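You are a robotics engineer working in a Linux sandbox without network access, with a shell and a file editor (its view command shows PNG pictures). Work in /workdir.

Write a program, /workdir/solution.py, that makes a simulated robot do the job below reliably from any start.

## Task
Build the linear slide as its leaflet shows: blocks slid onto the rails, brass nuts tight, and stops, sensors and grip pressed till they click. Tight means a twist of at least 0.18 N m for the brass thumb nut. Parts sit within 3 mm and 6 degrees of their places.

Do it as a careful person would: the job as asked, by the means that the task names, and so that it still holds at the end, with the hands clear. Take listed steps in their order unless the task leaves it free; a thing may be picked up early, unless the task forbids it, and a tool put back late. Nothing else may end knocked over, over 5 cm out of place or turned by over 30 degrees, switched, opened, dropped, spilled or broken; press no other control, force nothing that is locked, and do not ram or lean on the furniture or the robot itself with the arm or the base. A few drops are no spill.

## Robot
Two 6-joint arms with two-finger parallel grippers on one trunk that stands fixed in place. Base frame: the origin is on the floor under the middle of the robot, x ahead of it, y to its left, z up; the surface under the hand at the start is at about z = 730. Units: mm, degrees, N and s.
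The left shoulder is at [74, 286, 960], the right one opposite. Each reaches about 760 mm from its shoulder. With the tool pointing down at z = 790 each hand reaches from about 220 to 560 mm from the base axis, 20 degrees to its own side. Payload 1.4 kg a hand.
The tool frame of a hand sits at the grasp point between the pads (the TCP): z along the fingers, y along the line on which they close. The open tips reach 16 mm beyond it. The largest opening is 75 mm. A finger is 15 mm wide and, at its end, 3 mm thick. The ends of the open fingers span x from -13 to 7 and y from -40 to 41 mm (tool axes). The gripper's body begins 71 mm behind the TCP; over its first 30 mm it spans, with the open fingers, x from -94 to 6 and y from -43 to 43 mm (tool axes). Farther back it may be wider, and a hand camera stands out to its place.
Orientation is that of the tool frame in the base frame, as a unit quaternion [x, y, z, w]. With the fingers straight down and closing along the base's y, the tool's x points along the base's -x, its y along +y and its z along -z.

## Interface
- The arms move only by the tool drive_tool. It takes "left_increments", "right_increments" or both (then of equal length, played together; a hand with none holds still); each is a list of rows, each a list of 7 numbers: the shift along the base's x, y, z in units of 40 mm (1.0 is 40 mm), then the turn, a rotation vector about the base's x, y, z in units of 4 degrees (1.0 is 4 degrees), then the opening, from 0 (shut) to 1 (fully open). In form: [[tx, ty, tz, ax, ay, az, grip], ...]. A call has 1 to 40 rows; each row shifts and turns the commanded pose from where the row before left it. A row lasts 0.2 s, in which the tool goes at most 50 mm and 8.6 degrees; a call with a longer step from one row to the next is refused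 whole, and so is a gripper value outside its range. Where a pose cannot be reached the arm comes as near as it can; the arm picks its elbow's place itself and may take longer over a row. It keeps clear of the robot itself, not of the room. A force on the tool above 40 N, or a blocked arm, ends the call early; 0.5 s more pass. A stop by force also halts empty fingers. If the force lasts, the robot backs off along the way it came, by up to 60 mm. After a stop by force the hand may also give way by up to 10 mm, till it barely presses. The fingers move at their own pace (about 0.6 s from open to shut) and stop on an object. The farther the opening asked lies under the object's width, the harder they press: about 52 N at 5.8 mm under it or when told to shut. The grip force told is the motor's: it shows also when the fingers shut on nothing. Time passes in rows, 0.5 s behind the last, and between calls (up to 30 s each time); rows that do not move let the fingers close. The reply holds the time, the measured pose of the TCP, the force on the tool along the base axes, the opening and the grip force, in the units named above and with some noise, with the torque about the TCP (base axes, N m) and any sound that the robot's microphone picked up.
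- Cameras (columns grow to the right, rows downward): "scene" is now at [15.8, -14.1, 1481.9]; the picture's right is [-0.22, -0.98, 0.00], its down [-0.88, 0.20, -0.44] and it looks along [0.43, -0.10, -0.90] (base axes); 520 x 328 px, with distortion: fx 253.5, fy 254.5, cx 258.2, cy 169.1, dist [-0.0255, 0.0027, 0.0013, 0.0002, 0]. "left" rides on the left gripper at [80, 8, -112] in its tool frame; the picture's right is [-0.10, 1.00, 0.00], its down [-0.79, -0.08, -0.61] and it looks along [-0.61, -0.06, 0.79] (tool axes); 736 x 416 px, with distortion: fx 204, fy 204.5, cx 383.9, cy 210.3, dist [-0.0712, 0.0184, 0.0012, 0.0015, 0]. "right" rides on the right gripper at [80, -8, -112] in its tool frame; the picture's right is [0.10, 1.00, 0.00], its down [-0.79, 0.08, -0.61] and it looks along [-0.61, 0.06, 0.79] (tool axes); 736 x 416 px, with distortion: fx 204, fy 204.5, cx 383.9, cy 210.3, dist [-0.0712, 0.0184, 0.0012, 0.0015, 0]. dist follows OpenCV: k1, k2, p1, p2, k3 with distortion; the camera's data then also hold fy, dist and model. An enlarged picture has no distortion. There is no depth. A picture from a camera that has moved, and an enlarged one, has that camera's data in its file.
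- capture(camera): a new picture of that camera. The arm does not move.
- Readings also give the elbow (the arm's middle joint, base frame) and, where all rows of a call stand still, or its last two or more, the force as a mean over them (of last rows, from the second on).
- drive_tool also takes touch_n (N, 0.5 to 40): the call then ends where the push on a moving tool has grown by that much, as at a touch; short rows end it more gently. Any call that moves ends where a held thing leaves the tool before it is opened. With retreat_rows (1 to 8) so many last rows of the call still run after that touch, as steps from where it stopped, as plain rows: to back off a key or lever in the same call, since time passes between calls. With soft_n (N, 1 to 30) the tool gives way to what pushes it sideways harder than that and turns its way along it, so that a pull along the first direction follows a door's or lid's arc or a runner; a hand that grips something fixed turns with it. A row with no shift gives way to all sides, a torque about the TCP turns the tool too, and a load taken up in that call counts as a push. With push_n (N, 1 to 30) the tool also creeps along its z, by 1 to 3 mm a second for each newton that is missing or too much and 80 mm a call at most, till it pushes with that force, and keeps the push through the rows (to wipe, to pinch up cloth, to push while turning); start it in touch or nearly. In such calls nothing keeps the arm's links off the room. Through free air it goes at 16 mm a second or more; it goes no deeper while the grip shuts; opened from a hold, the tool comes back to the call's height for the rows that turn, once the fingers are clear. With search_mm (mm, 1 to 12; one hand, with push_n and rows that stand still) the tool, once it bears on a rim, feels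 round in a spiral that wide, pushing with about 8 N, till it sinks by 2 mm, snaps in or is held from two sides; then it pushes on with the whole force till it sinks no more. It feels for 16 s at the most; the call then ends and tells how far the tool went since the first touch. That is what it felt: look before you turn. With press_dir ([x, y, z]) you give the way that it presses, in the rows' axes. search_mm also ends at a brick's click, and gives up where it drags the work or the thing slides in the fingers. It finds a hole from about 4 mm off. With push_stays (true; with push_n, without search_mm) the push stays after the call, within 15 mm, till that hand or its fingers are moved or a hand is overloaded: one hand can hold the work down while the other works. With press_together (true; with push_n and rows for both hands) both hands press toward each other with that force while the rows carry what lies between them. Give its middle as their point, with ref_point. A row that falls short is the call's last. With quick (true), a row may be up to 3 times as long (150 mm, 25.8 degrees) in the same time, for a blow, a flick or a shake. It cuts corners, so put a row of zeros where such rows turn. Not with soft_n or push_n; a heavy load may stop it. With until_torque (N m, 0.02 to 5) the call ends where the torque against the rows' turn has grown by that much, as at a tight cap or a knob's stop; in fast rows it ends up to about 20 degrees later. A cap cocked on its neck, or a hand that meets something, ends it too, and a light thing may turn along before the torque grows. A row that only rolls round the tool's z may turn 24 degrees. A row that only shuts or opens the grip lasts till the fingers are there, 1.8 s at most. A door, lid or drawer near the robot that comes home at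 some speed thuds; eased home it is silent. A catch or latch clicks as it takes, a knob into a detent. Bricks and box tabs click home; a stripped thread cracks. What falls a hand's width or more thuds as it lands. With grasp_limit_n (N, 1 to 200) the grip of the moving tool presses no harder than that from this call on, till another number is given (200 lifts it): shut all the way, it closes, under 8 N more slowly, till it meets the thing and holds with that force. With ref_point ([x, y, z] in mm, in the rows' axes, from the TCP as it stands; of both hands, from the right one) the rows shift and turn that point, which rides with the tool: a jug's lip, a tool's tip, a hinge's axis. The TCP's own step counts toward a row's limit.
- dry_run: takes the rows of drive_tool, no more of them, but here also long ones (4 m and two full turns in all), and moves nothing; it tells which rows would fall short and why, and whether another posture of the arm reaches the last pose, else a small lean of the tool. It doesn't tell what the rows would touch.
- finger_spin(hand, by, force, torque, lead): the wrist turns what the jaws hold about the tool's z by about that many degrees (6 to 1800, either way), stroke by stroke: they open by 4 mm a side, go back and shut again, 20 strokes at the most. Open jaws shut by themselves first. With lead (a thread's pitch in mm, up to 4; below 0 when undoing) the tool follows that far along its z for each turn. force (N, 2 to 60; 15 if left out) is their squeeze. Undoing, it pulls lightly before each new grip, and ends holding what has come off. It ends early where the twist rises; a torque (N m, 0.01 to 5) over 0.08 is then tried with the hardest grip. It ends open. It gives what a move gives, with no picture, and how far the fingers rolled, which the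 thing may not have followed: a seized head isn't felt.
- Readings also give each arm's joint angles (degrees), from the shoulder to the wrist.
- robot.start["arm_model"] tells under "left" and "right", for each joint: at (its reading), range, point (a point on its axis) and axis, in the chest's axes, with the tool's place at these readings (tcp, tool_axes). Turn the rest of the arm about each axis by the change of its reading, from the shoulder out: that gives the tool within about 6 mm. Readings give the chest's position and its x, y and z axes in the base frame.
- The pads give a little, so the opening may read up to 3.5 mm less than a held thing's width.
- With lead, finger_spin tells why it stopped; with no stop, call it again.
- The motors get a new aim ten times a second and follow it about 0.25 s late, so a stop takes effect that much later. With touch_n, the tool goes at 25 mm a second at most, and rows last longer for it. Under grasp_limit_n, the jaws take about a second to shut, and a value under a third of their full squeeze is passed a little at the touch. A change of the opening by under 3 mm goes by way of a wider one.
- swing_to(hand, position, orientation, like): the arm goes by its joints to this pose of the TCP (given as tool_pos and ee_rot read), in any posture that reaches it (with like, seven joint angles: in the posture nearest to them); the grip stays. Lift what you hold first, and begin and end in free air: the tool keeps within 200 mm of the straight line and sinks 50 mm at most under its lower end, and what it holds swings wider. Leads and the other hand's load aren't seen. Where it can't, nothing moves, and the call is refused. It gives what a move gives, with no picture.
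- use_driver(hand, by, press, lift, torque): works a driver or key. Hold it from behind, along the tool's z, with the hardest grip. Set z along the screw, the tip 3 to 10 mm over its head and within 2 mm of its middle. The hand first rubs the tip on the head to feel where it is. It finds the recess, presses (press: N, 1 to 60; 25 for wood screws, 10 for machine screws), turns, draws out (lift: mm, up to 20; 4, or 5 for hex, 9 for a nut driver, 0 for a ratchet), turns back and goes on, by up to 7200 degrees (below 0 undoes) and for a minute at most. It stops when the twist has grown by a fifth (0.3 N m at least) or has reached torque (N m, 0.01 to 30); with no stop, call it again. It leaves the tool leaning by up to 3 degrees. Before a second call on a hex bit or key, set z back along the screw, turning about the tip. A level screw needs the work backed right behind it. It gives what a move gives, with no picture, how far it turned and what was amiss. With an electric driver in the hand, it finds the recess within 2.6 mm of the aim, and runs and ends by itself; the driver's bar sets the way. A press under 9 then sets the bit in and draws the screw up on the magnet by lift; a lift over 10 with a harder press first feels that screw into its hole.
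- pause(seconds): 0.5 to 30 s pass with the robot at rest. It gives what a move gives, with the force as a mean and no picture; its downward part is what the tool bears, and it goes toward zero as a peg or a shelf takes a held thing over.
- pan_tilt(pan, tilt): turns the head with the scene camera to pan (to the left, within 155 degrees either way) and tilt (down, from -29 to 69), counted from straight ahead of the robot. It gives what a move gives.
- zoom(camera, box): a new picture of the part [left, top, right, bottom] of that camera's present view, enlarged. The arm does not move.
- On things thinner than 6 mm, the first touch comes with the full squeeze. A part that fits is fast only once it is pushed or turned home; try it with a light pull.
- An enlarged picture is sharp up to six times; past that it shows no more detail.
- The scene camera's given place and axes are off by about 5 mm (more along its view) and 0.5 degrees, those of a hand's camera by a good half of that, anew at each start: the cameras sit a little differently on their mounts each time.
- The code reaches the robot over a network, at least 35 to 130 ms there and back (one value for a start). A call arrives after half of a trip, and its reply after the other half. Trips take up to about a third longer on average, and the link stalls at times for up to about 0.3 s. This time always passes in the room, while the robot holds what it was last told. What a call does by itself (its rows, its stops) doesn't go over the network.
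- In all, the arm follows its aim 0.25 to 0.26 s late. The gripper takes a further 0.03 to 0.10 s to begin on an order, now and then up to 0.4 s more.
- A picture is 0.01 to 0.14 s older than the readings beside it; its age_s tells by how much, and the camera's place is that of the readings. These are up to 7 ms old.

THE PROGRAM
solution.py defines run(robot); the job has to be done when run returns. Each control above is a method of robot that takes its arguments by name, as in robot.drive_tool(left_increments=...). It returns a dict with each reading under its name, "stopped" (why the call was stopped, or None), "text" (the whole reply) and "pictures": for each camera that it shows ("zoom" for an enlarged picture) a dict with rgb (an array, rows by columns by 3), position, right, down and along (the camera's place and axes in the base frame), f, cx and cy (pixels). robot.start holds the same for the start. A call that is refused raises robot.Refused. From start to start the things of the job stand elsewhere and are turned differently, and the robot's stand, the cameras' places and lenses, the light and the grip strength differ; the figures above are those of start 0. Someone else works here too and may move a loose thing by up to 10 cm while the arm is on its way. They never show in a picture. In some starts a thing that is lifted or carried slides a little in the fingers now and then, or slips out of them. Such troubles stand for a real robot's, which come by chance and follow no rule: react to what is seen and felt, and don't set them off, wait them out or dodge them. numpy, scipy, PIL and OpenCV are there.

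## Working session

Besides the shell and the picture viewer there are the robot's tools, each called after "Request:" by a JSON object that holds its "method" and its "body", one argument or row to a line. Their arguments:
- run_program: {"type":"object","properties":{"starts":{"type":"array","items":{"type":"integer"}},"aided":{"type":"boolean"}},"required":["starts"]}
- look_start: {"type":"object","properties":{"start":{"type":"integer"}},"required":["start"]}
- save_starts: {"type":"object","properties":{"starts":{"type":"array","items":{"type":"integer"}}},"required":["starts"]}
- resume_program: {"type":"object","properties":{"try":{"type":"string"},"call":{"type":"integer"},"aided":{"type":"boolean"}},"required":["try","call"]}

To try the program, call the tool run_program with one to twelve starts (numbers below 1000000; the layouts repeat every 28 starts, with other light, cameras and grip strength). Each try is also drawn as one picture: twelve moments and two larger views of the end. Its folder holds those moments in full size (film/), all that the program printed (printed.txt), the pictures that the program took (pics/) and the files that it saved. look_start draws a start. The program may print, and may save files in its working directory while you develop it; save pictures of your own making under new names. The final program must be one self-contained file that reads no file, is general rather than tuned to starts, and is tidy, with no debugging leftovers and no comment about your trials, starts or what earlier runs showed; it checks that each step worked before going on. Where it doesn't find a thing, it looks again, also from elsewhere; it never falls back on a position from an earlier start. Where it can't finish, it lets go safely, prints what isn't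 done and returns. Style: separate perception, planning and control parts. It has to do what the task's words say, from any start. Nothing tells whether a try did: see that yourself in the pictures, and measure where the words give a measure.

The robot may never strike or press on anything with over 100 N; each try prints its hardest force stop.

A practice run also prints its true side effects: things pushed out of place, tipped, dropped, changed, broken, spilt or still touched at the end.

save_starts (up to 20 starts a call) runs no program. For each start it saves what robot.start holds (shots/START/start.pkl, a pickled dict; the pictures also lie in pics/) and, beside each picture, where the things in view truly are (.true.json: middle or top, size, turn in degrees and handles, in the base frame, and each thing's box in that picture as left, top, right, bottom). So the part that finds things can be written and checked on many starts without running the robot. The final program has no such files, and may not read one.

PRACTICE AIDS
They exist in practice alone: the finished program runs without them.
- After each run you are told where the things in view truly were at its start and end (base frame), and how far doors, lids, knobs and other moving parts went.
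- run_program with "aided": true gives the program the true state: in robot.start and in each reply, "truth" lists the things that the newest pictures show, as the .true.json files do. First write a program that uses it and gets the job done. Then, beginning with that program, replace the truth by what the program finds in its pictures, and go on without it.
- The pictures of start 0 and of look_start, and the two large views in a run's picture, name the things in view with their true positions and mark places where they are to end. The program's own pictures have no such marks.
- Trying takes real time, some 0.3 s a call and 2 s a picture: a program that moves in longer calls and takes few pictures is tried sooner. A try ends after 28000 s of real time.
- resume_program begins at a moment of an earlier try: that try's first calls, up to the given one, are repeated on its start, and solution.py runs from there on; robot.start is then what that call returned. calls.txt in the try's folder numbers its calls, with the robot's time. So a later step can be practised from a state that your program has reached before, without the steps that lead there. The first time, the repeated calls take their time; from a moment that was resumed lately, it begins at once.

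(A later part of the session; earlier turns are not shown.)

```bash
cd /workdir; ls; wc -l src/*.py; cat src/p0_head.py src/p5_arm.py
```

```text
L
T
__pycache__
b10.py
build.py
c1.py
c10.py
c11.py
c12.py
c2.py
c3.py
c4.py
c5.py
c6.py
c7.py
c8.py
c9.py
crop.py
dev.py
devrun.py
e1.py
e2.py
e3.py
e4.py
e5.py
ed.py
exp.py
fitdims.py
mos.py
old
pics
plot.py
runs
shots
show.py
sol_dev.py
sol_nut.py
sol_nut2.py
solution.py
src
start0
tmp
why.py
   205 src/p0_head.py
   133 src/p1_shapes.py
   203 src/p2_kinds.py
   262 src/p3_view.py
   376 src/p4_find.py
   325 src/p5_arm.py
   226 src/p6_eyes.py
   294 src/p7_plan.py
   294 src/p8_skills.py
   293 src/p9_job.py
  2611 total
"""Builds the linear slide of the leaflet with two soft arms.

Parts of this file: geometry and kinematics, part models, perception, planning, control, and the job.
Lengths are in mm. Poses are 4x4 matrices. Angles are in radians unless a name says otherwise.
"""
import contextlib
import functools
import itertools
import math

import cv2
import numpy as np
from scipy.linalg import eigh
from scipy.spatial.transform import Rotation

cv2.setNumThreads(1)

DEG = math.pi / 180
HANDS = ("left", "right")
MAT_Z = 730.0
UP = np.array([0.0, 0.0, 1.0])


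# ---------------------------------------------------------------------------------------------------
# Geometry and kinematics
# ---------------------------------------------------------------------------------------------------

def norm(v):
    return float(np.linalg.norm(v))


def unit(v):
    v = np.asarray(v, float)
    return v / (np.linalg.norm(v, axis=-1, keepdims=True) + 1e-12)


def wrap(angle, period=2 * math.pi):
    return (angle + period / 2) % period - period / 2


def rot(vector):
    return cv2.Rodrigues(np.asarray(vector, float).reshape(3, 1))[0]


def rotvec(R):
    return cv2.Rodrigues(np.ascontiguousarray(R[:3, :3]))[0].ravel()


def rot_x(a):
    c, s = math.cos(a), math.sin(a)
    return np.array([[1, 0, 0], [0, c, -s], [0, s, c]])


def rot_y(a):
    c, s = math.cos(a), math.sin(a)
    return np.array([[c, 0, s], [0, 1, 0], [-s, 0, c]])


def rot_z(a):
    c, s = math.cos(a), math.sin(a)
    return np.array([[c, -s, 0], [s, c, 0], [0, 0, 1]])


def pose(p=(0, 0, 0), R=None):
    T = np.eye(4)
    T[:3, 3] = p
    if R is not None:
        T[:3, :3] = R
    return T


def flat_pose(x, y, z=0.0, yaw=0.0):
    return pose((x, y, z), rot_z(yaw))


def inv(T):
    return np.linalg.inv(T)


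def apply(T, points):
    return np.asarray(points, float) @ T[:3, :3].T + T[:3, 3]


def apply_all(poses, points):
    return np.asarray(points, float) @ poses[:, :3, :3].transpose(0, 2, 1) + poses[:, None, :3, 3]


def shifted(T, by):
    return pose(by) @ T


def raised(T, by):
    return shifted(T, UP * by)


def turned(T, vector, about):
    """T turned by a rotation vector about a point."""
    R = rot(vector)
    return pose(about + R @ (T[:3, 3] - about), R @ T[:3, :3])


def nudged(T, twist):
    """T shifted by twist[:3] and turned about its own origin by twist[3:], both along the outer axes."""
    return pose(T[:3, 3] + twist[:3], rot(twist[3:]) @ T[:3, :3])


def twist_between(A, B):
    """The twist that nudges A into B."""
    return np.r_[B[:3, 3] - A[:3, 3], rotvec(B[:3, :3] @ A[:3, :3].T)]


def between(A, B, share):
    return nudged(A, share * twist_between(A, B))


def apart(A, B):
    return norm(A[:3, 3] - B[:3, 3])


def yaw_of(T):
    return math.atan2(T[1, 0], T[0, 0])


def tilt_of(T):
    return math.acos(np.clip(T[2, 2], -1, 1))


def quat_matrix(q):
    return Rotation.from_quat(q).as_matrix()


def quaternion(T):
    return Rotation.from_matrix(T[:3, :3]).as_quat()


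TOOL_DOWN = np.diag([-1.0, 1.0, -1.0])


def tool_rotation(heading, lean=0.0, roll=0.0):
    """Fingers down, facing the heading, with their tips swung ahead by lean and sideways by roll."""
    return rot_z(heading) @ rot_x(roll) @ rot_y(-lean) @ TOOL_DOWN


def heading_of(T):
    return math.atan2(-T[0, 1], T[1, 1])


class Kinematics:
    """One arm. Its joints: swing, shoulder, elbow, wrist pitch, wrist yaw and roll."""

    SHOULDER, UPPER, FORE, WRIST = 20.0, 264.0, (245.0, 60.0), 74.0
    TCP = np.array([-44.0, 0.0, -166.3])

    def __init__(self, hand):
        side = 1 if hand == "left" else -1
        self.base = np.array([60.0, 300.0 * side, 960.0])
        self.sign = np.array([-side, 1, 1, 1, side, side])
        ends = np.array([self.from_readings([-148, -88, 0, 2, -88, 2, -118]),
                         self.from_readings([173, 118, 0, 175, 88, 178, 118])])
        self.low, self.high = ends.min(0), ends.max(0)

    def from_readings(self, degrees):
        return (np.delete(np.asarray(degrees, float), 2) - [0, 0, 90, 90, 90, 0]) * self.sign * DEG

    def chain(self, q):
        """The tool's pose, and a point and the direction of each joint's axis."""
        R0 = rot_z(q[0])
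        shoulder = self.base + R0[:, 0] * self.SHOULDER
        elbow = shoulder + R0 @ rot_y(q[1])[:, 2] * self.UPPER
        wrist = elbow + R0 @ rot_y(q[1] + q[2]) @ [self.FORE[0], 0, self.FORE[1]]
        R3 = R0 @ rot_y(q[1] + q[2] + q[3])
        centre = wrist - R3[:, 2] * self.WRIST
        R5 = R3 @ rot_x(q[4]) @ rot_z(q[5])
        points = np.array([self.base, shoulder, elbow, wrist, centre, centre])
        axes = np.array([UP, R0[:, 1], R0[:, 1], R0[:, 1], R3[:, 0], R5[:, 2]])
        return pose(centre + R5 @ self.TCP, R5 @ TOOL_DOWN), points, axes

    def forward(self, q):
        return self.chain(q)[0]

    def jacobian(self, q, at=(0, 0, 0)):
        """The twist that each joint gives to a point of the tool."""
        T, points, axes = self.chain(q)
        return np.vstack([np.cross(axes, apply(T, at) - points).T, axes.T])

    def inverse(self, T):
        """Elbow-up joints for one or many poses, and the mm of stretch that the arm has left there."""
        R = T[..., :3, :3] @ TOOL_DOWN
        centre = T[..., :3, 3] - R @ self.TCP - self.base
        swing = np.arctan2(centre[..., 1], centre[..., 0])
        c, s = np.cos(swing)[..., None], np.sin(swing)[..., None]
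        ahead, aside = c * R[..., 0, :] + s * R[..., 1, :], c * R[..., 1, :] - s * R[..., 0, :]
        yaw = np.arcsin(np.clip(-aside[..., 2], -1, 1))
        pitch, roll = np.arctan2(ahead[..., 2], R[..., 2, 2]), np.arctan2(aside[..., 0], aside[..., 1])
        r = np.hypot(centre[..., 0], centre[..., 1]) - self.SHOULDER + self.WRIST * np.sin(pitch)
        z = centre[..., 2] + self.WRIST * np.cos(pitch)
        span, fore = np.hypot(r, z), math.hypot(*self.FORE)
        bend = np.arccos(np.clip((span ** 2 - self.UPPER ** 2 - fore ** 2) / (2 * self.UPPER * fore), -1, 0.985))
        shoulder = np.arctan2(r, z) - np.arctan2(fore * np.sin(bend), self.UPPER + fore * np.cos(bend))
        elbow = bend - math.atan2(*self.FORE)
        return np.stack([swing, shoulder, elbow, pitch - shoulder - elbow, yaw, roll], -1), self.UPPER + fore - span

    def room(self, q):
        """The least angle that a joint has left to an end of its range."""
        return np.minimum(q - self.low, self.high - q).min(-1)


# ---------------------------------------------------------------------------------------------------
# Control: one soft arm
# ---------------------------------------------------------------------------------------------------

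class Trouble(Exception):
    """A step did not go as planned."""


class Stopped(Trouble):
    """The robot has ended a move by itself."""


class Lost(Trouble):
    """A part is not where it should be."""

    def __init__(self, part, how):
        super().__init__(f"the {part.kind.name} {how}")
        self.part = part


def required(result, task):
    if not result:
        raise Trouble(f"could not {task}")
    return result


class Calibration:
    """A Kalman filter that learns from pictures where the tool truly is for given joint readings."""

    OFFSET, BACKLASH, SAG, TOOL, BASE = np.s_[0:6], np.s_[6:12], np.s_[12:15], np.s_[15:21], np.s_[21:27]
    PLAY, DRIFT, PASSING = np.s_[27:33], np.s_[33:36], np.s_[27:36]
    SPREAD = np.r_[np.r_[1.2, 1.6, 2, 3, 2.5, 3, [0.07] * 6, 0.6, 0.6, 0.8] * DEG, [0.8] * 3, [0.4 * DEG] * 3,
                   6, 6, 1.5, np.r_[0.15, 0.15, 0.6, 0.12, 0.05, 0.05, 0.15, 0.15, 0.15] * DEG, [0.6] * 3]

    def __init__(self, kinematics):
        self.kinematics = kinematics
        self.state, self.cov = np.zeros(36), np.diag(self.SPREAD ** 2)
        self.state[self.BACKLASH] = -np.array([0.18, 0.06, 0.02, 0.08, 0.05, 0.06]) * DEG
        self.side = np.zeros(6)

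    def _loads(self, q):
        T, points, axes = self.kinematics.chain(q)
        return np.cross(axes[1:4], apply(T, (-44, 0, -100)) - points[1:4])[:, 2] / (-450, -280, -140)

    def _bent(self, q):
        x = self.state
        bent = q + x[self.OFFSET] + x[self.BACKLASH] * self.side + x[self.PLAY]
        bent[1:4] += x[self.SAG] * self._loads(q)
        return bent

    def pose(self, q):
        x = self.state
        T = self.kinematics.forward(self._bent(q)) @ nudged(np.eye(4), x[self.TOOL])
        return shifted(nudged(np.eye(4), x[self.BASE]) @ T, x[self.DRIFT])

    def jacobian(self, q, at=(0, 0, 0)):
        return self.kinematics.jacobian(self._bent(q), at)

    def unplaced(self, T):
        """Poses as the bare kinematics have them, without the errors at their two ends."""
        x = self.state
        return inv(nudged(np.eye(4), x[self.BASE])) @ shifted(T, -x[self.DRIFT]) @ inv(nudged(np.eye(4), x[self.TOOL]))

    def rough_joints(self, T):
        q = self.kinematics.inverse(self.unplaced(T))[0] - self.state[self.OFFSET]
        q[..., 1:4] -= self.state[self.SAG] * self._loads(q.reshape(-1, 6).mean(0))
        return q

    def joints(self, T):
        """The readings at which the tool truly has a pose."""
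        q = self.rough_joints(T)
        return q + self.kinematics.inverse(self.unplaced(T))[0] - self._bent(q)

    def moved(self, by):
        self.side = np.clip(self.side + by / (0.2 * DEG), -1, 1)
        kept = np.ones(36)
        kept[self.PASSING] = 0.98 * math.exp(-norm(by) / (20 * DEG))
        self.state = self.state * kept
        self.cov = self.cov * np.outer(kept, kept) + np.diag((1 - kept ** 2) * self.SPREAD ** 2)

    def rates(self, q, point):
        """The twist about a point that each state gives to the tool."""
        T = self.pose(q)
        J = self.jacobian(q, apply(inv(T), point))

        def lever(origin):
            return np.block([[np.eye(3), np.cross(np.eye(3), point - origin).T], [np.zeros((3, 3)), np.eye(3)]])

        return np.hstack([J, J * self.side, J[:, 1:4] * self._loads(q), lever(T[:3, 3]) @ np.kron(np.eye(2), T[:3, :3]),
                          lever(np.zeros(3)), J, np.eye(6)[:, :3]])

    def learn(self, rates, expected, twist, left):
        """Takes in a measured twist whose covariance has shrunk from expected to left."""
        gain = self.cov @ rates.T @ np.linalg.inv(expected)
        self.state = self.state + gain @ twist
        self.cov = self.cov - gain @ (expected - left) @ gain.T
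        self.cov = (self.cov + self.cov.T) / 2


class Arm:
    """Moves an arm joint by joint. A joint stays put until its aim leads it by enough to overcome its friction."""

    STIFFNESS = np.array([80, 80, 80, 10, 10, 10]) * 1000.0
    LEAST_STEP = np.array([0.1, 0.12, 0.15, 0.03, 0.04, 0.1]) * DEG
    LEADS = np.array([[-0.45, -1.9, -1.05, -0.95, -0.75, -0.85], [0.45, 1.35, 1.05, 0.95, 0.75, 0.85]]) * DEG

    def __init__(self, robot, hand):
        self.robot, self.hand, self.side = robot, hand, 1 if hand == "left" else -1
        self.kinematics = Kinematics(hand)
        self.calibration = Calibration(self.kinematics)
        self.leads = self.LEADS.copy()
        self.opening = self.width = robot.start[hand + "_gripper_width"]
        self.q = self._joints_in(robot.start)
        self.command = self.kinematics.forward(self.q)
        self.lens = View(robot.start["pictures"][hand])
        self.told_mount = inv(self.command) @ self.lens.told
        self.mount = self.told_mount.copy()
        self.held = self.in_hand = self.taken_from = None
        self.aim, self.readings = self.q, robot.start[hand + "_joint angles"]
        self.clicked = self.astray = False

    @property
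    def pose(self):
        return self.calibration.pose(self.q)

    def _joints_in(self, reply):
        """The joint readings, made finer by the reading of the tool's pose."""
        q = self.kinematics.from_readings(reply[self.hand + "_joint angles"])
        read = pose(reply[self.hand + "_tool_pos"], quat_matrix(reply[self.hand + "_ee_rot"]))
        weights = 1 / np.r_[[0.1] * 3, [0.05 * DEG] * 3, [0.03 * DEG] * 6]
        rates = np.vstack([self.kinematics.jacobian(q), np.eye(6)]) * weights[:, None]
        misses = np.r_[twist_between(self.kinematics.forward(q), read), np.zeros(6)] * weights
        return q + np.linalg.lstsq(rates, misses, rcond=None)[0]

    def arrive(self, q):
        self.calibration.moved(q - self.q)
        self.q = q
        self.carry_along()

    def carry_along(self):
        if self.held is not None:
            self.held.pose = self.pose @ self.in_hand

    def bracing(self, q, force=(0, 0, 0)):
        """How far the aims must lead for the pinch to give a force and to bear its load."""
        torques = self.kinematics.jacobian(q, PINCH)[:3].T @ force
        if self.held is not None:
            middle = apply(self.in_hand, self.held.kind.middle)
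            torques = torques + self.kinematics.jacobian(q, middle)[2] * self.held.kind.weight
        return torques / self.STIFFNESS

    def lead(self, ways):
        """The lead for joints that go up (1), go down (-1) or rest (0)."""
        return self.leads.mean(0) + np.asarray(ways) * (self.leads[1] - self.leads[0]) / 2

    def resting_aim(self):
        return self.q + self.lead(0) + self.bracing(self.q)

    def _take_in(self, reply):
        self.arrive(self._joints_in(reply))
        self.width, self.readings = reply[self.hand + "_gripper_width"], reply[self.hand + "_joint angles"]
        sounds = reply["text"].partition("heard:")[2].partition("\n")[0]
        self.clicked = (self.clicked or "snap" in sounds or "click" in sounds) and "pop" not in sounds
        sounds and note("HEARD", sounds)  # dev
        self.astray = bool(reply["stopped"]) or any(cue in reply["text"] for cue in ("out of reach", "the measured"))

    def _aim_anew(self):
        """A move that was cut short leaves the robot's aim unknown, so it is set afresh to where the arm rests."""
        self.aim = self.resting_aim()
        self.command = self.kinematics.forward(self.aim)
        with contextlib.suppress(self.robot.Refused):
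            self._take_in(self.robot.swing_to(hand=self.hand, position=self.command[:3, 3].tolist(),
                                              orientation=quaternion(self.command).tolist(), like=list(self.readings)))
        note("RESYNC", not self.astray)  # dev

    def play(self, aims, openings=None, **options):
        """Sends joint aims, one to a row, as rows of tool increments."""
        rows = []
        for aim, self.opening in zip(aims, np.broadcast_to(self.opening if openings is None else openings, len(aims))):
            goal = self.kinematics.forward(aim)
            step = twist_between(self.command, goal)
            count = math.ceil(max(norm(step[:3]) / 49, norm(step[3:]) / (8.5 * DEG), 1))
            row = np.r_[step[:3] / 40 / count, step[3:] / (4 * DEG) / count, min(self.opening / FULL_OPENING, 1)]
            rows += [row.tolist()] * count
            self.aim, self.command = aim, goal
        for first in range(0, len(rows), 40):
            was_astray, lost = self.astray, None
            reply = self.robot.drive_tool(**{self.hand + "_increments": rows[first:first + 40]}, **options)
            self._take_in(reply)
            stop = reply["stopped"] or (self.astray and f"the {self.hand} arm fell short")
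            if self.held is not None and (self.width < 1.5 or "left the tool" in (stop or "")):
                lost, self.held = self.held, None
            self.astray |= was_astray
            if self.astray:
                self._aim_anew()
            if lost is not None:
                raise Lost(lost, "slipped out of the fingers")
            if stop:
                raise Stopped(stop)

    def timed(self, path, pace):
        """Points of a joint path, at most pace mm apart and closer near its ends."""
        poses = [self.kinematics.forward(q) for q in path]
        steps = np.array([twist_between(a, b) for a, b in zip(poses, poses[1:])])
        lengths = np.maximum(np.linalg.norm(steps[:, :3], axis=1) / pace,
                             np.linalg.norm(steps[:, 3:], axis=1) / (min(pace / 2, 8) * DEG))
        marks = np.r_[0, np.cumsum(lengths + 1e-9)]
        shares = [0.6, 0.2] if marks[-1] < 0.8 else [0.45] + [1.0] * math.ceil(marks[-1] - 1.2) + [0.55, 0.2]
        at = np.cumsum(shares) / sum(shares) * marks[-1]
        return np.column_stack([np.interp(at, marks, column) for column in np.transpose(path)])

    def follow(self, path, pace=12.0, opening=None, free=True, force=(0, 0, 0), tries=3):
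        """Goes along a joint path, and in free air learns from where it ends how much lead each joint needs."""
        start = self.q
        path = np.vstack([start, path])
        idle = np.abs(path - start).max(0) < self.LEAST_STEP
        path[:, idle] = start[idle]
        ways, run, aims, last = np.zeros(6), np.zeros(6), [], start
        for q in self.timed(path, pace):
            step, last = q - last, q
            ways = np.where(np.abs(step) > np.where(ways == 0, 0, 0.03 * DEG), np.sign(step), ways)
            run = np.where(run * ways < 0, 0, run) + step
            aims.append(q + self.lead(ways) + self.bracing(q, force))
        self.arrive(last - run)
        try:
            self.play(aims + aims[-1:], opening)
        except Stopped as stop:
            # At full stretch the lead alone can be taken for a blocked arm.
            note("STOPPED", stop, (last - self.q) / DEG)  # dev
            if "blocked" not in str(stop) or tries == 1:
                raise
            rest = path[np.linalg.norm(path[:-1] - self.q, axis=1).argmin() + 1:]
            if apart(self.kinematics.forward(last), self.kinematics.forward(self.q)) > 6:
                self.follow(rest, pace, opening, False, force, tries - 1)
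            return
        note("follow", self.hand[0], "run", run / DEG, "miss", (last - self.q) / DEG, "lead", self.lead(ways) / DEG, "q", self.q / DEG, pace, free, self.held and self.held.kind.name, level=1)  # dev
        if free:
            miss = np.clip(last - self.q, -0.8 * DEG, 0.8 * DEG)
            for row, way in enumerate(SIGNS):
                self.leads[row] += np.where(ways == way, 0.25, 0.08 * np.abs(ways)) * miss * (1 if pace < 20 else 0.5)
            self.leads = np.clip(self.leads, self.LEADS - 0.6 * DEG, self.LEADS + 0.6 * DEG)

    def trim(self, step, loaded=False):
        """A small step of some joints. One that has stuck gets more lead; if loaded, the others keep up their push."""
        rest = self.aim if loaded else self.resting_aim()
        fresh = self.q + self.lead(np.sign(step)) + self.bracing(self.q)
        kept = np.where(step > 0, np.maximum(fresh, self.aim), np.minimum(fresh, self.aim))
        aim, goal = np.where(np.abs(step) < self.LEAST_STEP, rest, kept + step), self.q + step
        with contextlib.suppress(Stopped):
            self.play([aim - step / 4, aim, aim])
        note("trim", self.hand[0], step / DEG, (goal - self.q) / DEG, (kept - fresh) / DEG, level=1)  # dev

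    def line(self, goal, start=None):
        """The joint path along a straight line."""
        start = self.pose if start is None else start
        count = int(max(apart(start, goal) / 8, norm(twist_between(start, goal)[3:]) / (5 * DEG))) + 1
        return [self.calibration.joints(between(start, goal, (i + 1) / count)) for i in range(count)]

    def glide(self, goal, **manner):
        self.follow(self.line(goal), **manner)

    def shove(self, start, shift):
        """Goes slowly from a pose by a shift, in stages, and gives up when the hand lags as if against a jam."""
        count = math.ceil(norm(shift) / 30)
        for stage in range(count):
            goal = shifted(start, shift * (stage + 1) / count)
            self.follow(self.line(goal), pace=8.0, free=False)
            note(" shove", twist_between(self.pose @ pose(TIP), goal @ pose(TIP))[:3])  # dev
            if apart(self.pose, goal) > 15:
                self.play([self.resting_aim()] * 2)
                break

    def wrist_step(self, miss, at, along, yaw_matters):
        """The wrist's turn that removes a miss of a tool point, as far as it lies across a direction."""
        across = np.eye(3) - np.outer(along, along)
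        weights = np.zeros((6, 6))
        weights[:3, :3] = across / 0.15
        weights[3:, 3:] = np.diag([1 / 1.5, 1 / 1.5, 1 / (0.15 if yaw_matters else 1.0)]) / DEG
        J = self.calibration.jacobian(self.q, at)
        return np.r_[0, 0, 0, np.linalg.lstsq(weights @ J[:, 3:], weights @ miss, rcond=None)[0]]

    def sinking_way(self, at):
        """The direction in which a tool point sinks when only the shoulder turns."""
        return unit(self.calibration.jacobian(self.q, at)[:3, 1])

    def shoulder_step(self, depth):
        """The turn of the shoulder alone that lowers the pinch by a depth."""
        return np.eye(6)[1] * -depth / self.calibration.jacobian(self.q, PINCH)[2, 1]

    def dip(self, depth):
        """Lowers the tool along the sinking way, on which no other joint can jerk it aside."""
        self.follow([self.q + self.shoulder_step(depth)], pace=4.0, free=False)

    def press(self, force, wiggle=0.0):
        """Builds up a downward force, holds it while the wrist may wiggle, and takes it off again."""
        rest = self.resting_aim()
        full = self.q + self.lead((0, 1, 0, 0, 0, 0)) + self.bracing(self.q, -UP * force)
        ramp = [rest + share * (full - rest) for share in np.linspace(0, 1, int(force / 5) + 3)[1:]]
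        swirl = [full + np.r_[0, 0, 0, math.cos(a), math.sin(a), 0] * wiggle for a in np.arange(0, 12.6, 1.05) if wiggle]
        with contextlib.suppress(Stopped):
            self.play(ramp + swirl + [full] * 2)
        note("  force", force, self.robot.last[self.hand + "_contact_force"], (full - self.q) / DEG, apply(self.pose, PINCH))  # dev
        self.play([(full + self.resting_aim()) / 2, self.resting_aim()])

    def twist(self):
        """The clockwise twist in N m that the hand gives about the upright, from the lag of its roll less friction."""
        lag = self.q[5] + self.LEADS[0, 5] - self.aim[5]
        return lag * self.STIFFNESS[5] / 1000 * -self.pose[2, 2]

    def set_fingers(self, opening, **options):
        self.play([self.resting_aim()] * 3, [self.opening, opening, opening], **options)

    def settle(self, goal, across, height, free=True):
        """Brings the pinch to a goal, first with the whole arm and then with the wrist, which moves more finely."""
        for _ in range(5):
            miss = twist_between(self.pose @ pose(PINCH), goal @ pose(PINCH))
            if abs(miss[2]) > height or norm(miss[:2]) > 6 or norm(miss[3:]) > 4 * DEG:
                self.glide(goal, free=free)
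            elif norm(miss[:2]) > across or abs(miss[5]) > 1.5 * DEG:
                self.trim(self.wrist_step(miss, PINCH, UP, True), loaded=not free)
            else:
                break
        note(" settle", twist_between(self.pose @ pose(PINCH), goal @ pose(PINCH))[:3], _)  # dev
```

```bash
cd /workdir; cat src/p7_plan.py
```

```text
# ---------------------------------------------------------------------------------------------------
# Planning
# ---------------------------------------------------------------------------------------------------

LEANS = np.arange(-180, 180, 5) * DEG
HEADINGS = np.arange(-180, 180, 15) * DEG
REGRASP_COST = 5.0


def lack(value, liked, least):
    """0 for a value that is at least as large as liked, rising to 1 at the least one allowed, and endless below."""
    return np.where(value < least, np.inf, np.clip((liked - value) / (liked - least), 0, 1) ** 2)


@functools.lru_cache(None)
def grasps_of(kind):
    """A kind's holds from all their sides, and for each the tool's poses in the part's frame at all leans."""
    sides = [(hold, heading * DEG) for hold in kind.holds
             for heading in (range(0, 180, 15) if hold.round_about else
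                             range(90 * (hold.axis == "x"), 360 if kind.folds else 180, 180))]
    tools = [[pose(hold.centre, tool_rotation(heading, lean)) @ pose(-PINCH) for lean in LEANS]
             for hold, heading in sides]
    return [hold for hold, _ in sides], np.array(tools)


def alike(kind, at):
    """The poses in which a part looks as it does in the given one."""
    if kind.folds:
        spins = np.arange(kind.folds) * 2 * math.pi / kind.folds
    elif abs(at[2, 2]) > 0.97:
        spins = HEADINGS
    else:
        spins = math.atan2(at[2, 1], at[2, 0]) + np.array([0, math.pi])
    return np.array([at @ pose(R=rot_z(spin)) for spin in spins])


def stroke_costs(costs, axis):
    """From the costs at all headings, those of clockwise strokes from there over 1, 2, 3 ... steps."""
    worst = np.maximum.accumulate([np.roll(costs, steps, axis) for steps in range(15)])
    return np.array([worst[steps] + 24 / steps - 2 for steps in range(1, 15)])


class Station:
    """A pose at which a part is taken or left, with the cost of each grasp there by arm, side and lean."""

    def __init__(self, planner, kind, at, role, part=None):
        self.role, self.poses = role, alike(kind, at)
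        holds, self.grasps = grasps_of(kind)
        things = [*planner.world.things(part), Thing(kind, at)]
        things[-1].fitted = True
        costs = np.full((len(planner.arms), len(holds), len(self.poses), len(LEANS)), np.inf)
        for side, hold in enumerate(holds):
            tools = self.poses[:, None] @ self.grasps[side]
            usable = (tools[..., 2, 2] < -0.42) & (np.abs(tools[..., 2, 1]) < 0.26)
            opening = hold.width + (4 if role == "site" else 8)
            for a, arm in enumerate(planner.arms):
                costs[a, side][usable] = planner.cost(arm, tools[usable], opening, things) + hold.cost / 2
        if role == "site" and kind is NUT:
            costs = stroke_costs(costs, 2).min(0)
        self.choice, self.taking = costs.argmin(2), costs.min(2)
        self.tips = np.arange(-4, 5) if role == "ground" and kind.size < 65 else np.zeros(1, int)
        tipped = np.array([np.roll(self.taking, -tip, -1) + 0.15 * tip ** 2 for tip in self.tips])
        self.tip, self.leaving = self.tips[tipped.argmin(0)], tipped.min(0)

    def left_at(self, index):
        """The pose in which a grasp leaves the part; on the ground it may be tipped a little."""
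        a, side, lean = index
        level = (lean + self.tip[index]) % len(LEANS)
        return self.poses[self.choice[a, side, level]] @ self.grasps[side, level] @ inv(self.grasps[side, lean])


class Leg:
    """One carry of a part: to its site, to a hole of the holder, or to the ground."""

    def __init__(self, planner, part, start, end, onward):
        costs = start.taking + end.leaving + onward
        index = np.unravel_index(costs.argmin(), costs.shape)
        self.part, self.arm, self.cost, self.role = part, planner.arms[index[0]], costs[index], end.role
        self.hold, self.grasp = grasps_of(part.kind)[0][index[1]], start.grasps[index[1:]]
        self.start, self.end = start.poses[start.choice[index]], end.left_at(index)


class Planner:
    def __init__(self, world, arms):
        self.world, self.arms = world, arms
        self.mishaps = []

    def avoid(self, arm):
        """Makes plans shy of the pose in which an arm has just had trouble."""
        self.mishaps.append((arm, arm.pose))

    def effort(self, arm, tools):
        """How awkward poses are for an arm."""
        offsets, cost = arm.calibration.state[Calibration.OFFSET], 0
        for rise in (40, 0):
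            q, spare = arm.kinematics.inverse(arm.calibration.unplaced(raised(tools, rise)))
            room = arm.kinematics.room(q - offsets) / DEG
            cost = np.maximum(cost, 4 * lack(spare, 35, 3) + 4 * lack(room, 20, 4))
        for at in (at for who, at in self.mishaps if who is arm):
            off = np.sum((tools - at)[:, :2, 3] ** 2, 1) / 50 ** 2 + np.sum((tools - at)[:, :3, :3] ** 2, (1, 2)) / 0.25
            cost = cost + 3 * np.exp(-off)
        lever = tools[:, :2, :3] @ (PINCH - (-44, 0, -166))
        return cost + np.sum(lever ** 2, -1) / 90 ** 2 + (q[:, 4] / 1.3) ** 2 + (q[:, 5] / 3) ** 2

    def cost(self, arm, tools, opening, things):
        """How awkward and how cramped poses of a gripper are; endless where they cannot be had."""
        cost, balls, robot = self.effort(arm, tools), gripper_balls(round(opening)), self.world.robot
        cost += 2 * lack((apply_all(tools, balls[:, :3])[..., 2] - balls[:, 3]).min(1) - MAT_Z, 4, 1)
        for thing in (robot, *things):
            near = np.flatnonzero(np.isfinite(cost))
            near = near[thing.gaps(tools[near], COARSE_BALLS) < opening / 2]
            if len(near):
                firm = thing.fitted or thing.kind in (BED, HOLDER)
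                cost[near] += 3 * lack(thing.gaps(tools[near], balls), *((4, 0.3) if firm else (12, 1.5)))
            if thing is robot and len(near):
                read = np.array([arm.kinematics.forward(q) for q in arm.calibration.rough_joints(tools[near])])
                cost[near] += 4 * lack(robot.gaps(read, guard_balls(opening)), 16, 2)
        return cost

    def opening(self, tool, width, part):
        """The opening that leaves most room both to a part of this width and to what is around it."""
        def room(gap):
            balls = gripper_balls(round(width + 2 * gap))
            return gap / 50 + min(gap, *(thing.gaps(tool[None], balls)[0] for thing in things))

        low = apply(tool, TIP)[2] - 1
        things = [self.world.robot] + [thing for thing in self.world.things(part)
                                       if thing.top > low and thing.kind is not BED]
        gaps = (4, 5) if self.world.robot.gaps(tool[None], guard_balls(width))[0] < 30 else (2, 3, 4, 6, 9)
        return min(width + 2 * max(gaps, key=room), FULL_OPENING)

    def free_spots(self, kind):
        """Places on the mat with room around them, spread out, and those that both arms reach well first."""
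        world, spots = self.world, []
        grid = np.array([(x, y, MAT_Z + 8) for x in range(260, 600, 20) for y in range(-400, 401, 20)], float)
        room = np.min([thing.distance(grid) for thing in world.things()] + [[world.on_mat(p) + 15 for p in grid]], 0)
        room -= 70 if kind is TABLE else min(kind.size / 2, 25)
        far = np.hypot(grid[:, 0] - 300, grid[:, 1] * 0.7) / 8 - np.minimum(room, 50)
        for i in np.argsort(far):
            if room[i] > 15 and all(norm(grid[i] - spot) > 110 for spot in spots):
                spots.append(grid[i])
        return spots[:5]

    def stopovers(self, kind):
        """Stations at which a part can be left in order to take it anew."""
        world, stations = self.world, []
        rests = kind.rests[:3]
        if kind is STOP:
            rests = rests[1:]
            for x in HOLDER_HOLES if world.holder is not None else ():
                at = world.holder.pose @ pose((x, 0, HOLDER_TOP - PIN_LENGTH))
                if all(part.distance(apply(at, kind.middle)) > 20 for part in world.loose()):
                    stations.append(Station(self, kind, at, "holder"))
        if kind is not STOP and all(tilt_of(part.pose) < 0.5 for part in world.loose(kind)):
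            rests = rests[:1]
        outline = np.c_[kind.shape.edges[::15, :3], np.zeros(len(kind.shape.edges[::15]))]
        for spot, rest in itertools.product(self.free_spots(kind), rests):
            period = 360 if abs(rest[2, 2]) < 0.9 else 360 // kind.folds if kind.folds else 1
            for yaw in range(0, period, 30):
                at = flat_pose(spot[0], spot[1], MAT_Z, yaw * DEG) @ rest
                if all(thing.gaps(at[None], outline)[0] > 10 for thing in world.things()):
                    stations.append(Station(self, kind, at, "ground"))
        return stations

    def next_leg(self, parts, site):
        """The first carry of the cheapest way to bring one of the parts to a pose, or None."""
        kind = parts[0].kind
        starts = [(part, Station(self, kind, part.pose, "start", part)) for part in parts]
        ends = {Station(self, kind, site, "site", parts[0] if len(parts) == 1 else None): 0.0}

        def cheapest():
            return min((Leg(self, part, start, end, onward) for part, start in starts for end, onward in ends.items()),
                       key=lambda leg: leg.cost)

        if cheapest().cost > REGRASP_COST + 2:
            stopovers = self.stopovers(kind)
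            for _ in range(3):
                onward = np.min([end.leaving + cost for end, cost in ends.items()], 0)
                ends.update({station: (station.taking + onward).min() + REGRASP_COST for station in stopovers})
        leg = cheapest()
        return leg if np.isfinite(leg.cost) else None

    def resting_place(self, arm):
        """A pose on the free mat in which an arm can leave what it holds."""
        part, others = arm.held, self.world.things(arm.held)
        poses = np.array([flat_pose(spot[0], spot[1], 0, heading) @ pose(R=part.pose[:3, :3])
                          for spot in self.free_spots(part.kind) for heading in HEADINGS] + [arm.taken_from])
        poses[:, 2, 3] += MAT_Z - apply_all(poses, part.shape.corners)[..., 2].min(1)
        cost = self.cost(arm, poses @ inv(arm.in_hand), arm.width + 8, others)
        outline = np.c_[part.shape.edges[::15, :3], np.zeros(len(part.shape.edges[::15]))]
        cost += lack(np.min([thing.gaps(poses, outline) for thing in others], 0), 20, 2)
        required(np.isfinite(cost.min()), "reach a free place")
        return poses[cost.argmin()]

    def best_pose(self, tools, opening, things, extra=0.0, limit=np.inf):
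        """The cheapest arm and pose, or None. An extra cost may be given for each arm and pose."""
        costs = np.array([self.cost(arm, tools, opening, things) for arm in self.arms]) + extra
        a, i = np.unravel_index(costs.argmin(), costs.shape)
        return (self.arms[a], tools[i]) if costs[a, i] < limit else None

    def pusher(self, part, shift, opening, depths):
        """An arm and a pose with the fingertips behind a part, so deep below its top, from which to push it."""
        way, body = unit(shift), Thing(part.kind, part.pose)
        body.fitted = True
        rear = part.middle + UP * part.kind.volumes[0][5]
        while body.distance(rear - 2 * UP) < 0:
            rear = rear - way / 2
        along, others = math.atan2(way[1], way[0]), self.world.things(part)
        spots = [(back, depth) for back in (6, 9, 13, 18, 24) for depth in depths]
        tips = np.array([pose(rear - way * back - UP * depth) for back, depth in spots])
        for rolls, limit in (((0,), 6), ((0, -0.2, 0.2, -0.4, 0.4), np.inf)):
            turns = np.array(list(itertools.product(HEADINGS, LEANS[29:49:2], rolls)))
            grasps = np.array([pose(R=tool_rotation(along + heading, lean, roll)) for heading, lean, roll in turns])
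            tools = (tips[:, None] @ grasps @ pose(-TIP)).reshape(-1, 4, 4)
            askew = (np.abs(np.sin(turns[:, 0])) + np.abs(turns[:, 2])) * opening / 8 + 4 * np.abs(turns[:, 2])
            extra = (np.dot(spots, (1, -3))[:, None] / 8 + askew + np.abs(np.sin(2 * turns[:, 0])) / 2).ravel()
            ends = np.array([self.cost(arm, shifted(tools, shift), opening, others) for arm in self.arms])
            best = self.best_pose(tools, opening, [*others, body], ends + extra, limit)
            if best:
                return best
        return None

    def rake(self, part):
        """A push (shift, opening, depths) that brings a part from where it cannot be taken to where it can, or None."""
        kind, others, options = part.kind, self.world.things(part), []
        outline = np.c_[kind.shape.corners, np.zeros(len(kind.shape.corners))]
        opening = 45 if kind.size > 100 else 9
        for heading, length in itertools.product(HEADINGS[::6 if kind.size > 100 else 2], (30, 55)):
            shift = rot_z(yaw_of(part.pose) + heading)[:, 0] * length
            poses = np.array([shifted(raised(part.pose, 2), shift * share) for share in (0, 0.1, 0.25, 0.5, 0.75, 1)])
            gaps = np.array([thing.gaps(poses, outline) for thing in others])
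            if np.all(gaps.min(1) > np.minimum(gaps[:, 0], 4) - 0.5) and self.world.on_mat(part.middle + shift) > 0:
                options.append((Station(self, kind, poses[-1], "start", part).taking.min() + length / 60, shift))
        for cost, shift in sorted(options, key=lambda option: option[0]):
            if np.isfinite(cost) and self.pusher(part, shift, opening, (4, 7, 10)):
                return shift, opening, (4, 7, 10)
        return None

    def toucher(self, point, without):
        """An arm and a pose that bring the shut fingertips to a point."""
        tools = np.array([pose(point, tool_rotation(heading, lean)) @ pose(-TIP)
                          for heading in HEADINGS for lean in LEANS[30:48]])
        return self.best_pose(tools, 0, self.world.things(without))

    def stroke(self, nut, arm=None):
        """An arm, a pose and an angle for turning a nut clockwise; from where it stands if an arm is given."""
        hold, options = NUT.holds[0], []
        centre, things = apply(nut.pose, hold.centre), self.world.things(nut)
        tools = [pose(centre, tool_rotation(0, lean)) @ pose(-PINCH) for lean in LEANS[37:48]]
        for turner, tool in itertools.product(self.arms, tools) if arm is None else [(arm, arm.pose)]:
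            around = np.array([turned(tool, UP * spin, centre) for spin in HEADINGS + math.pi])
            costs = self.cost(turner, around, hold.width + 8, things)
            costs = stroke_costs(costs, 0) if arm is None else stroke_costs(np.r_[0, costs[1:]], 0)[:, :1]
            steps, first = np.unravel_index(costs.argmin(), costs.shape)
            options.append((costs.min(), turner, around[first], (steps + 1) * 15 * DEG))
        cost, *best = min(options, key=lambda option: option[0])
        return best if np.isfinite(cost) else None

    def route(self, arm, goal, opening):
        """A joint path that goes up, over everything and down to a goal."""
        world, calibration = self.world, arm.calibration
        opening = max(opening, arm.width)
        balls = gripper_balls(round(opening))
        if arm.held is not None:
            load = apply(arm.in_hand, np.vstack([arm.held.shape.edges[::12, :3], arm.held.shape.corners[::2]]))
            balls = np.vstack([balls, np.c_[load, np.zeros(len(load))]])

        def lifted(T, height):
            return raised(T, max(MAT_Z + height - (apply(T, balls[:, :3])[:, 2] - balls[:, 3]).min(), 0))

        best = (np.inf, None)
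        for height, bow in itertools.product((30, 45, 60, 80, 100, 130, 180), (0, 70, -60, 140)):
            cost = height / 40 + abs(bow) / 40
            if cost >= best[0]:
                continue
            first, last = (calibration.joints(lifted(T, height)) for T in (arm.pose, goal))
            shares = np.linspace(0, 1, int(np.abs((last - first) / (1, 1, 1, 2, 2, 3)).max() / (2 * DEG)) + 3)
            tools = [calibration.pose(first + share * (last - first)) for share in shares]
            inward = [unit((arm.kinematics.base - T[:3, 3]) * (1, 1, 0)) * bow for T in tools]
            tools = np.array([lifted(shifted(T, by * math.sin(share * math.pi)), height)
                              for T, by, share in zip(tools, inward, shares)])
            joints = calibration.rough_joints(tools)
            gaps = [thing.gaps(tools, balls).min() for thing in (world.robot, *world.things(arm.held))]
            gaps.append(world.robot.gaps(np.array([arm.kinematics.forward(q) for q in joints]),
                                         guard_balls(opening)).min() + 8)
            gaps.append(3 * arm.kinematics.room(joints).min() / DEG + 9)
            cost += np.sum(np.clip(18 - np.array(gaps), 0, None) ** 2) / 30
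            if cost < best[0]:
                best = (cost, tools)
        tools = best[1]
        note("route", "%.1f" % best[0], "z %.0f" % tools[:, 2, 3].max(), level=int(best[0] < 6))  # dev
        return arm.line(tools[0]) + [calibration.joints(T) for T in tools[1:]] + arm.line(goal, tools[-1])
```

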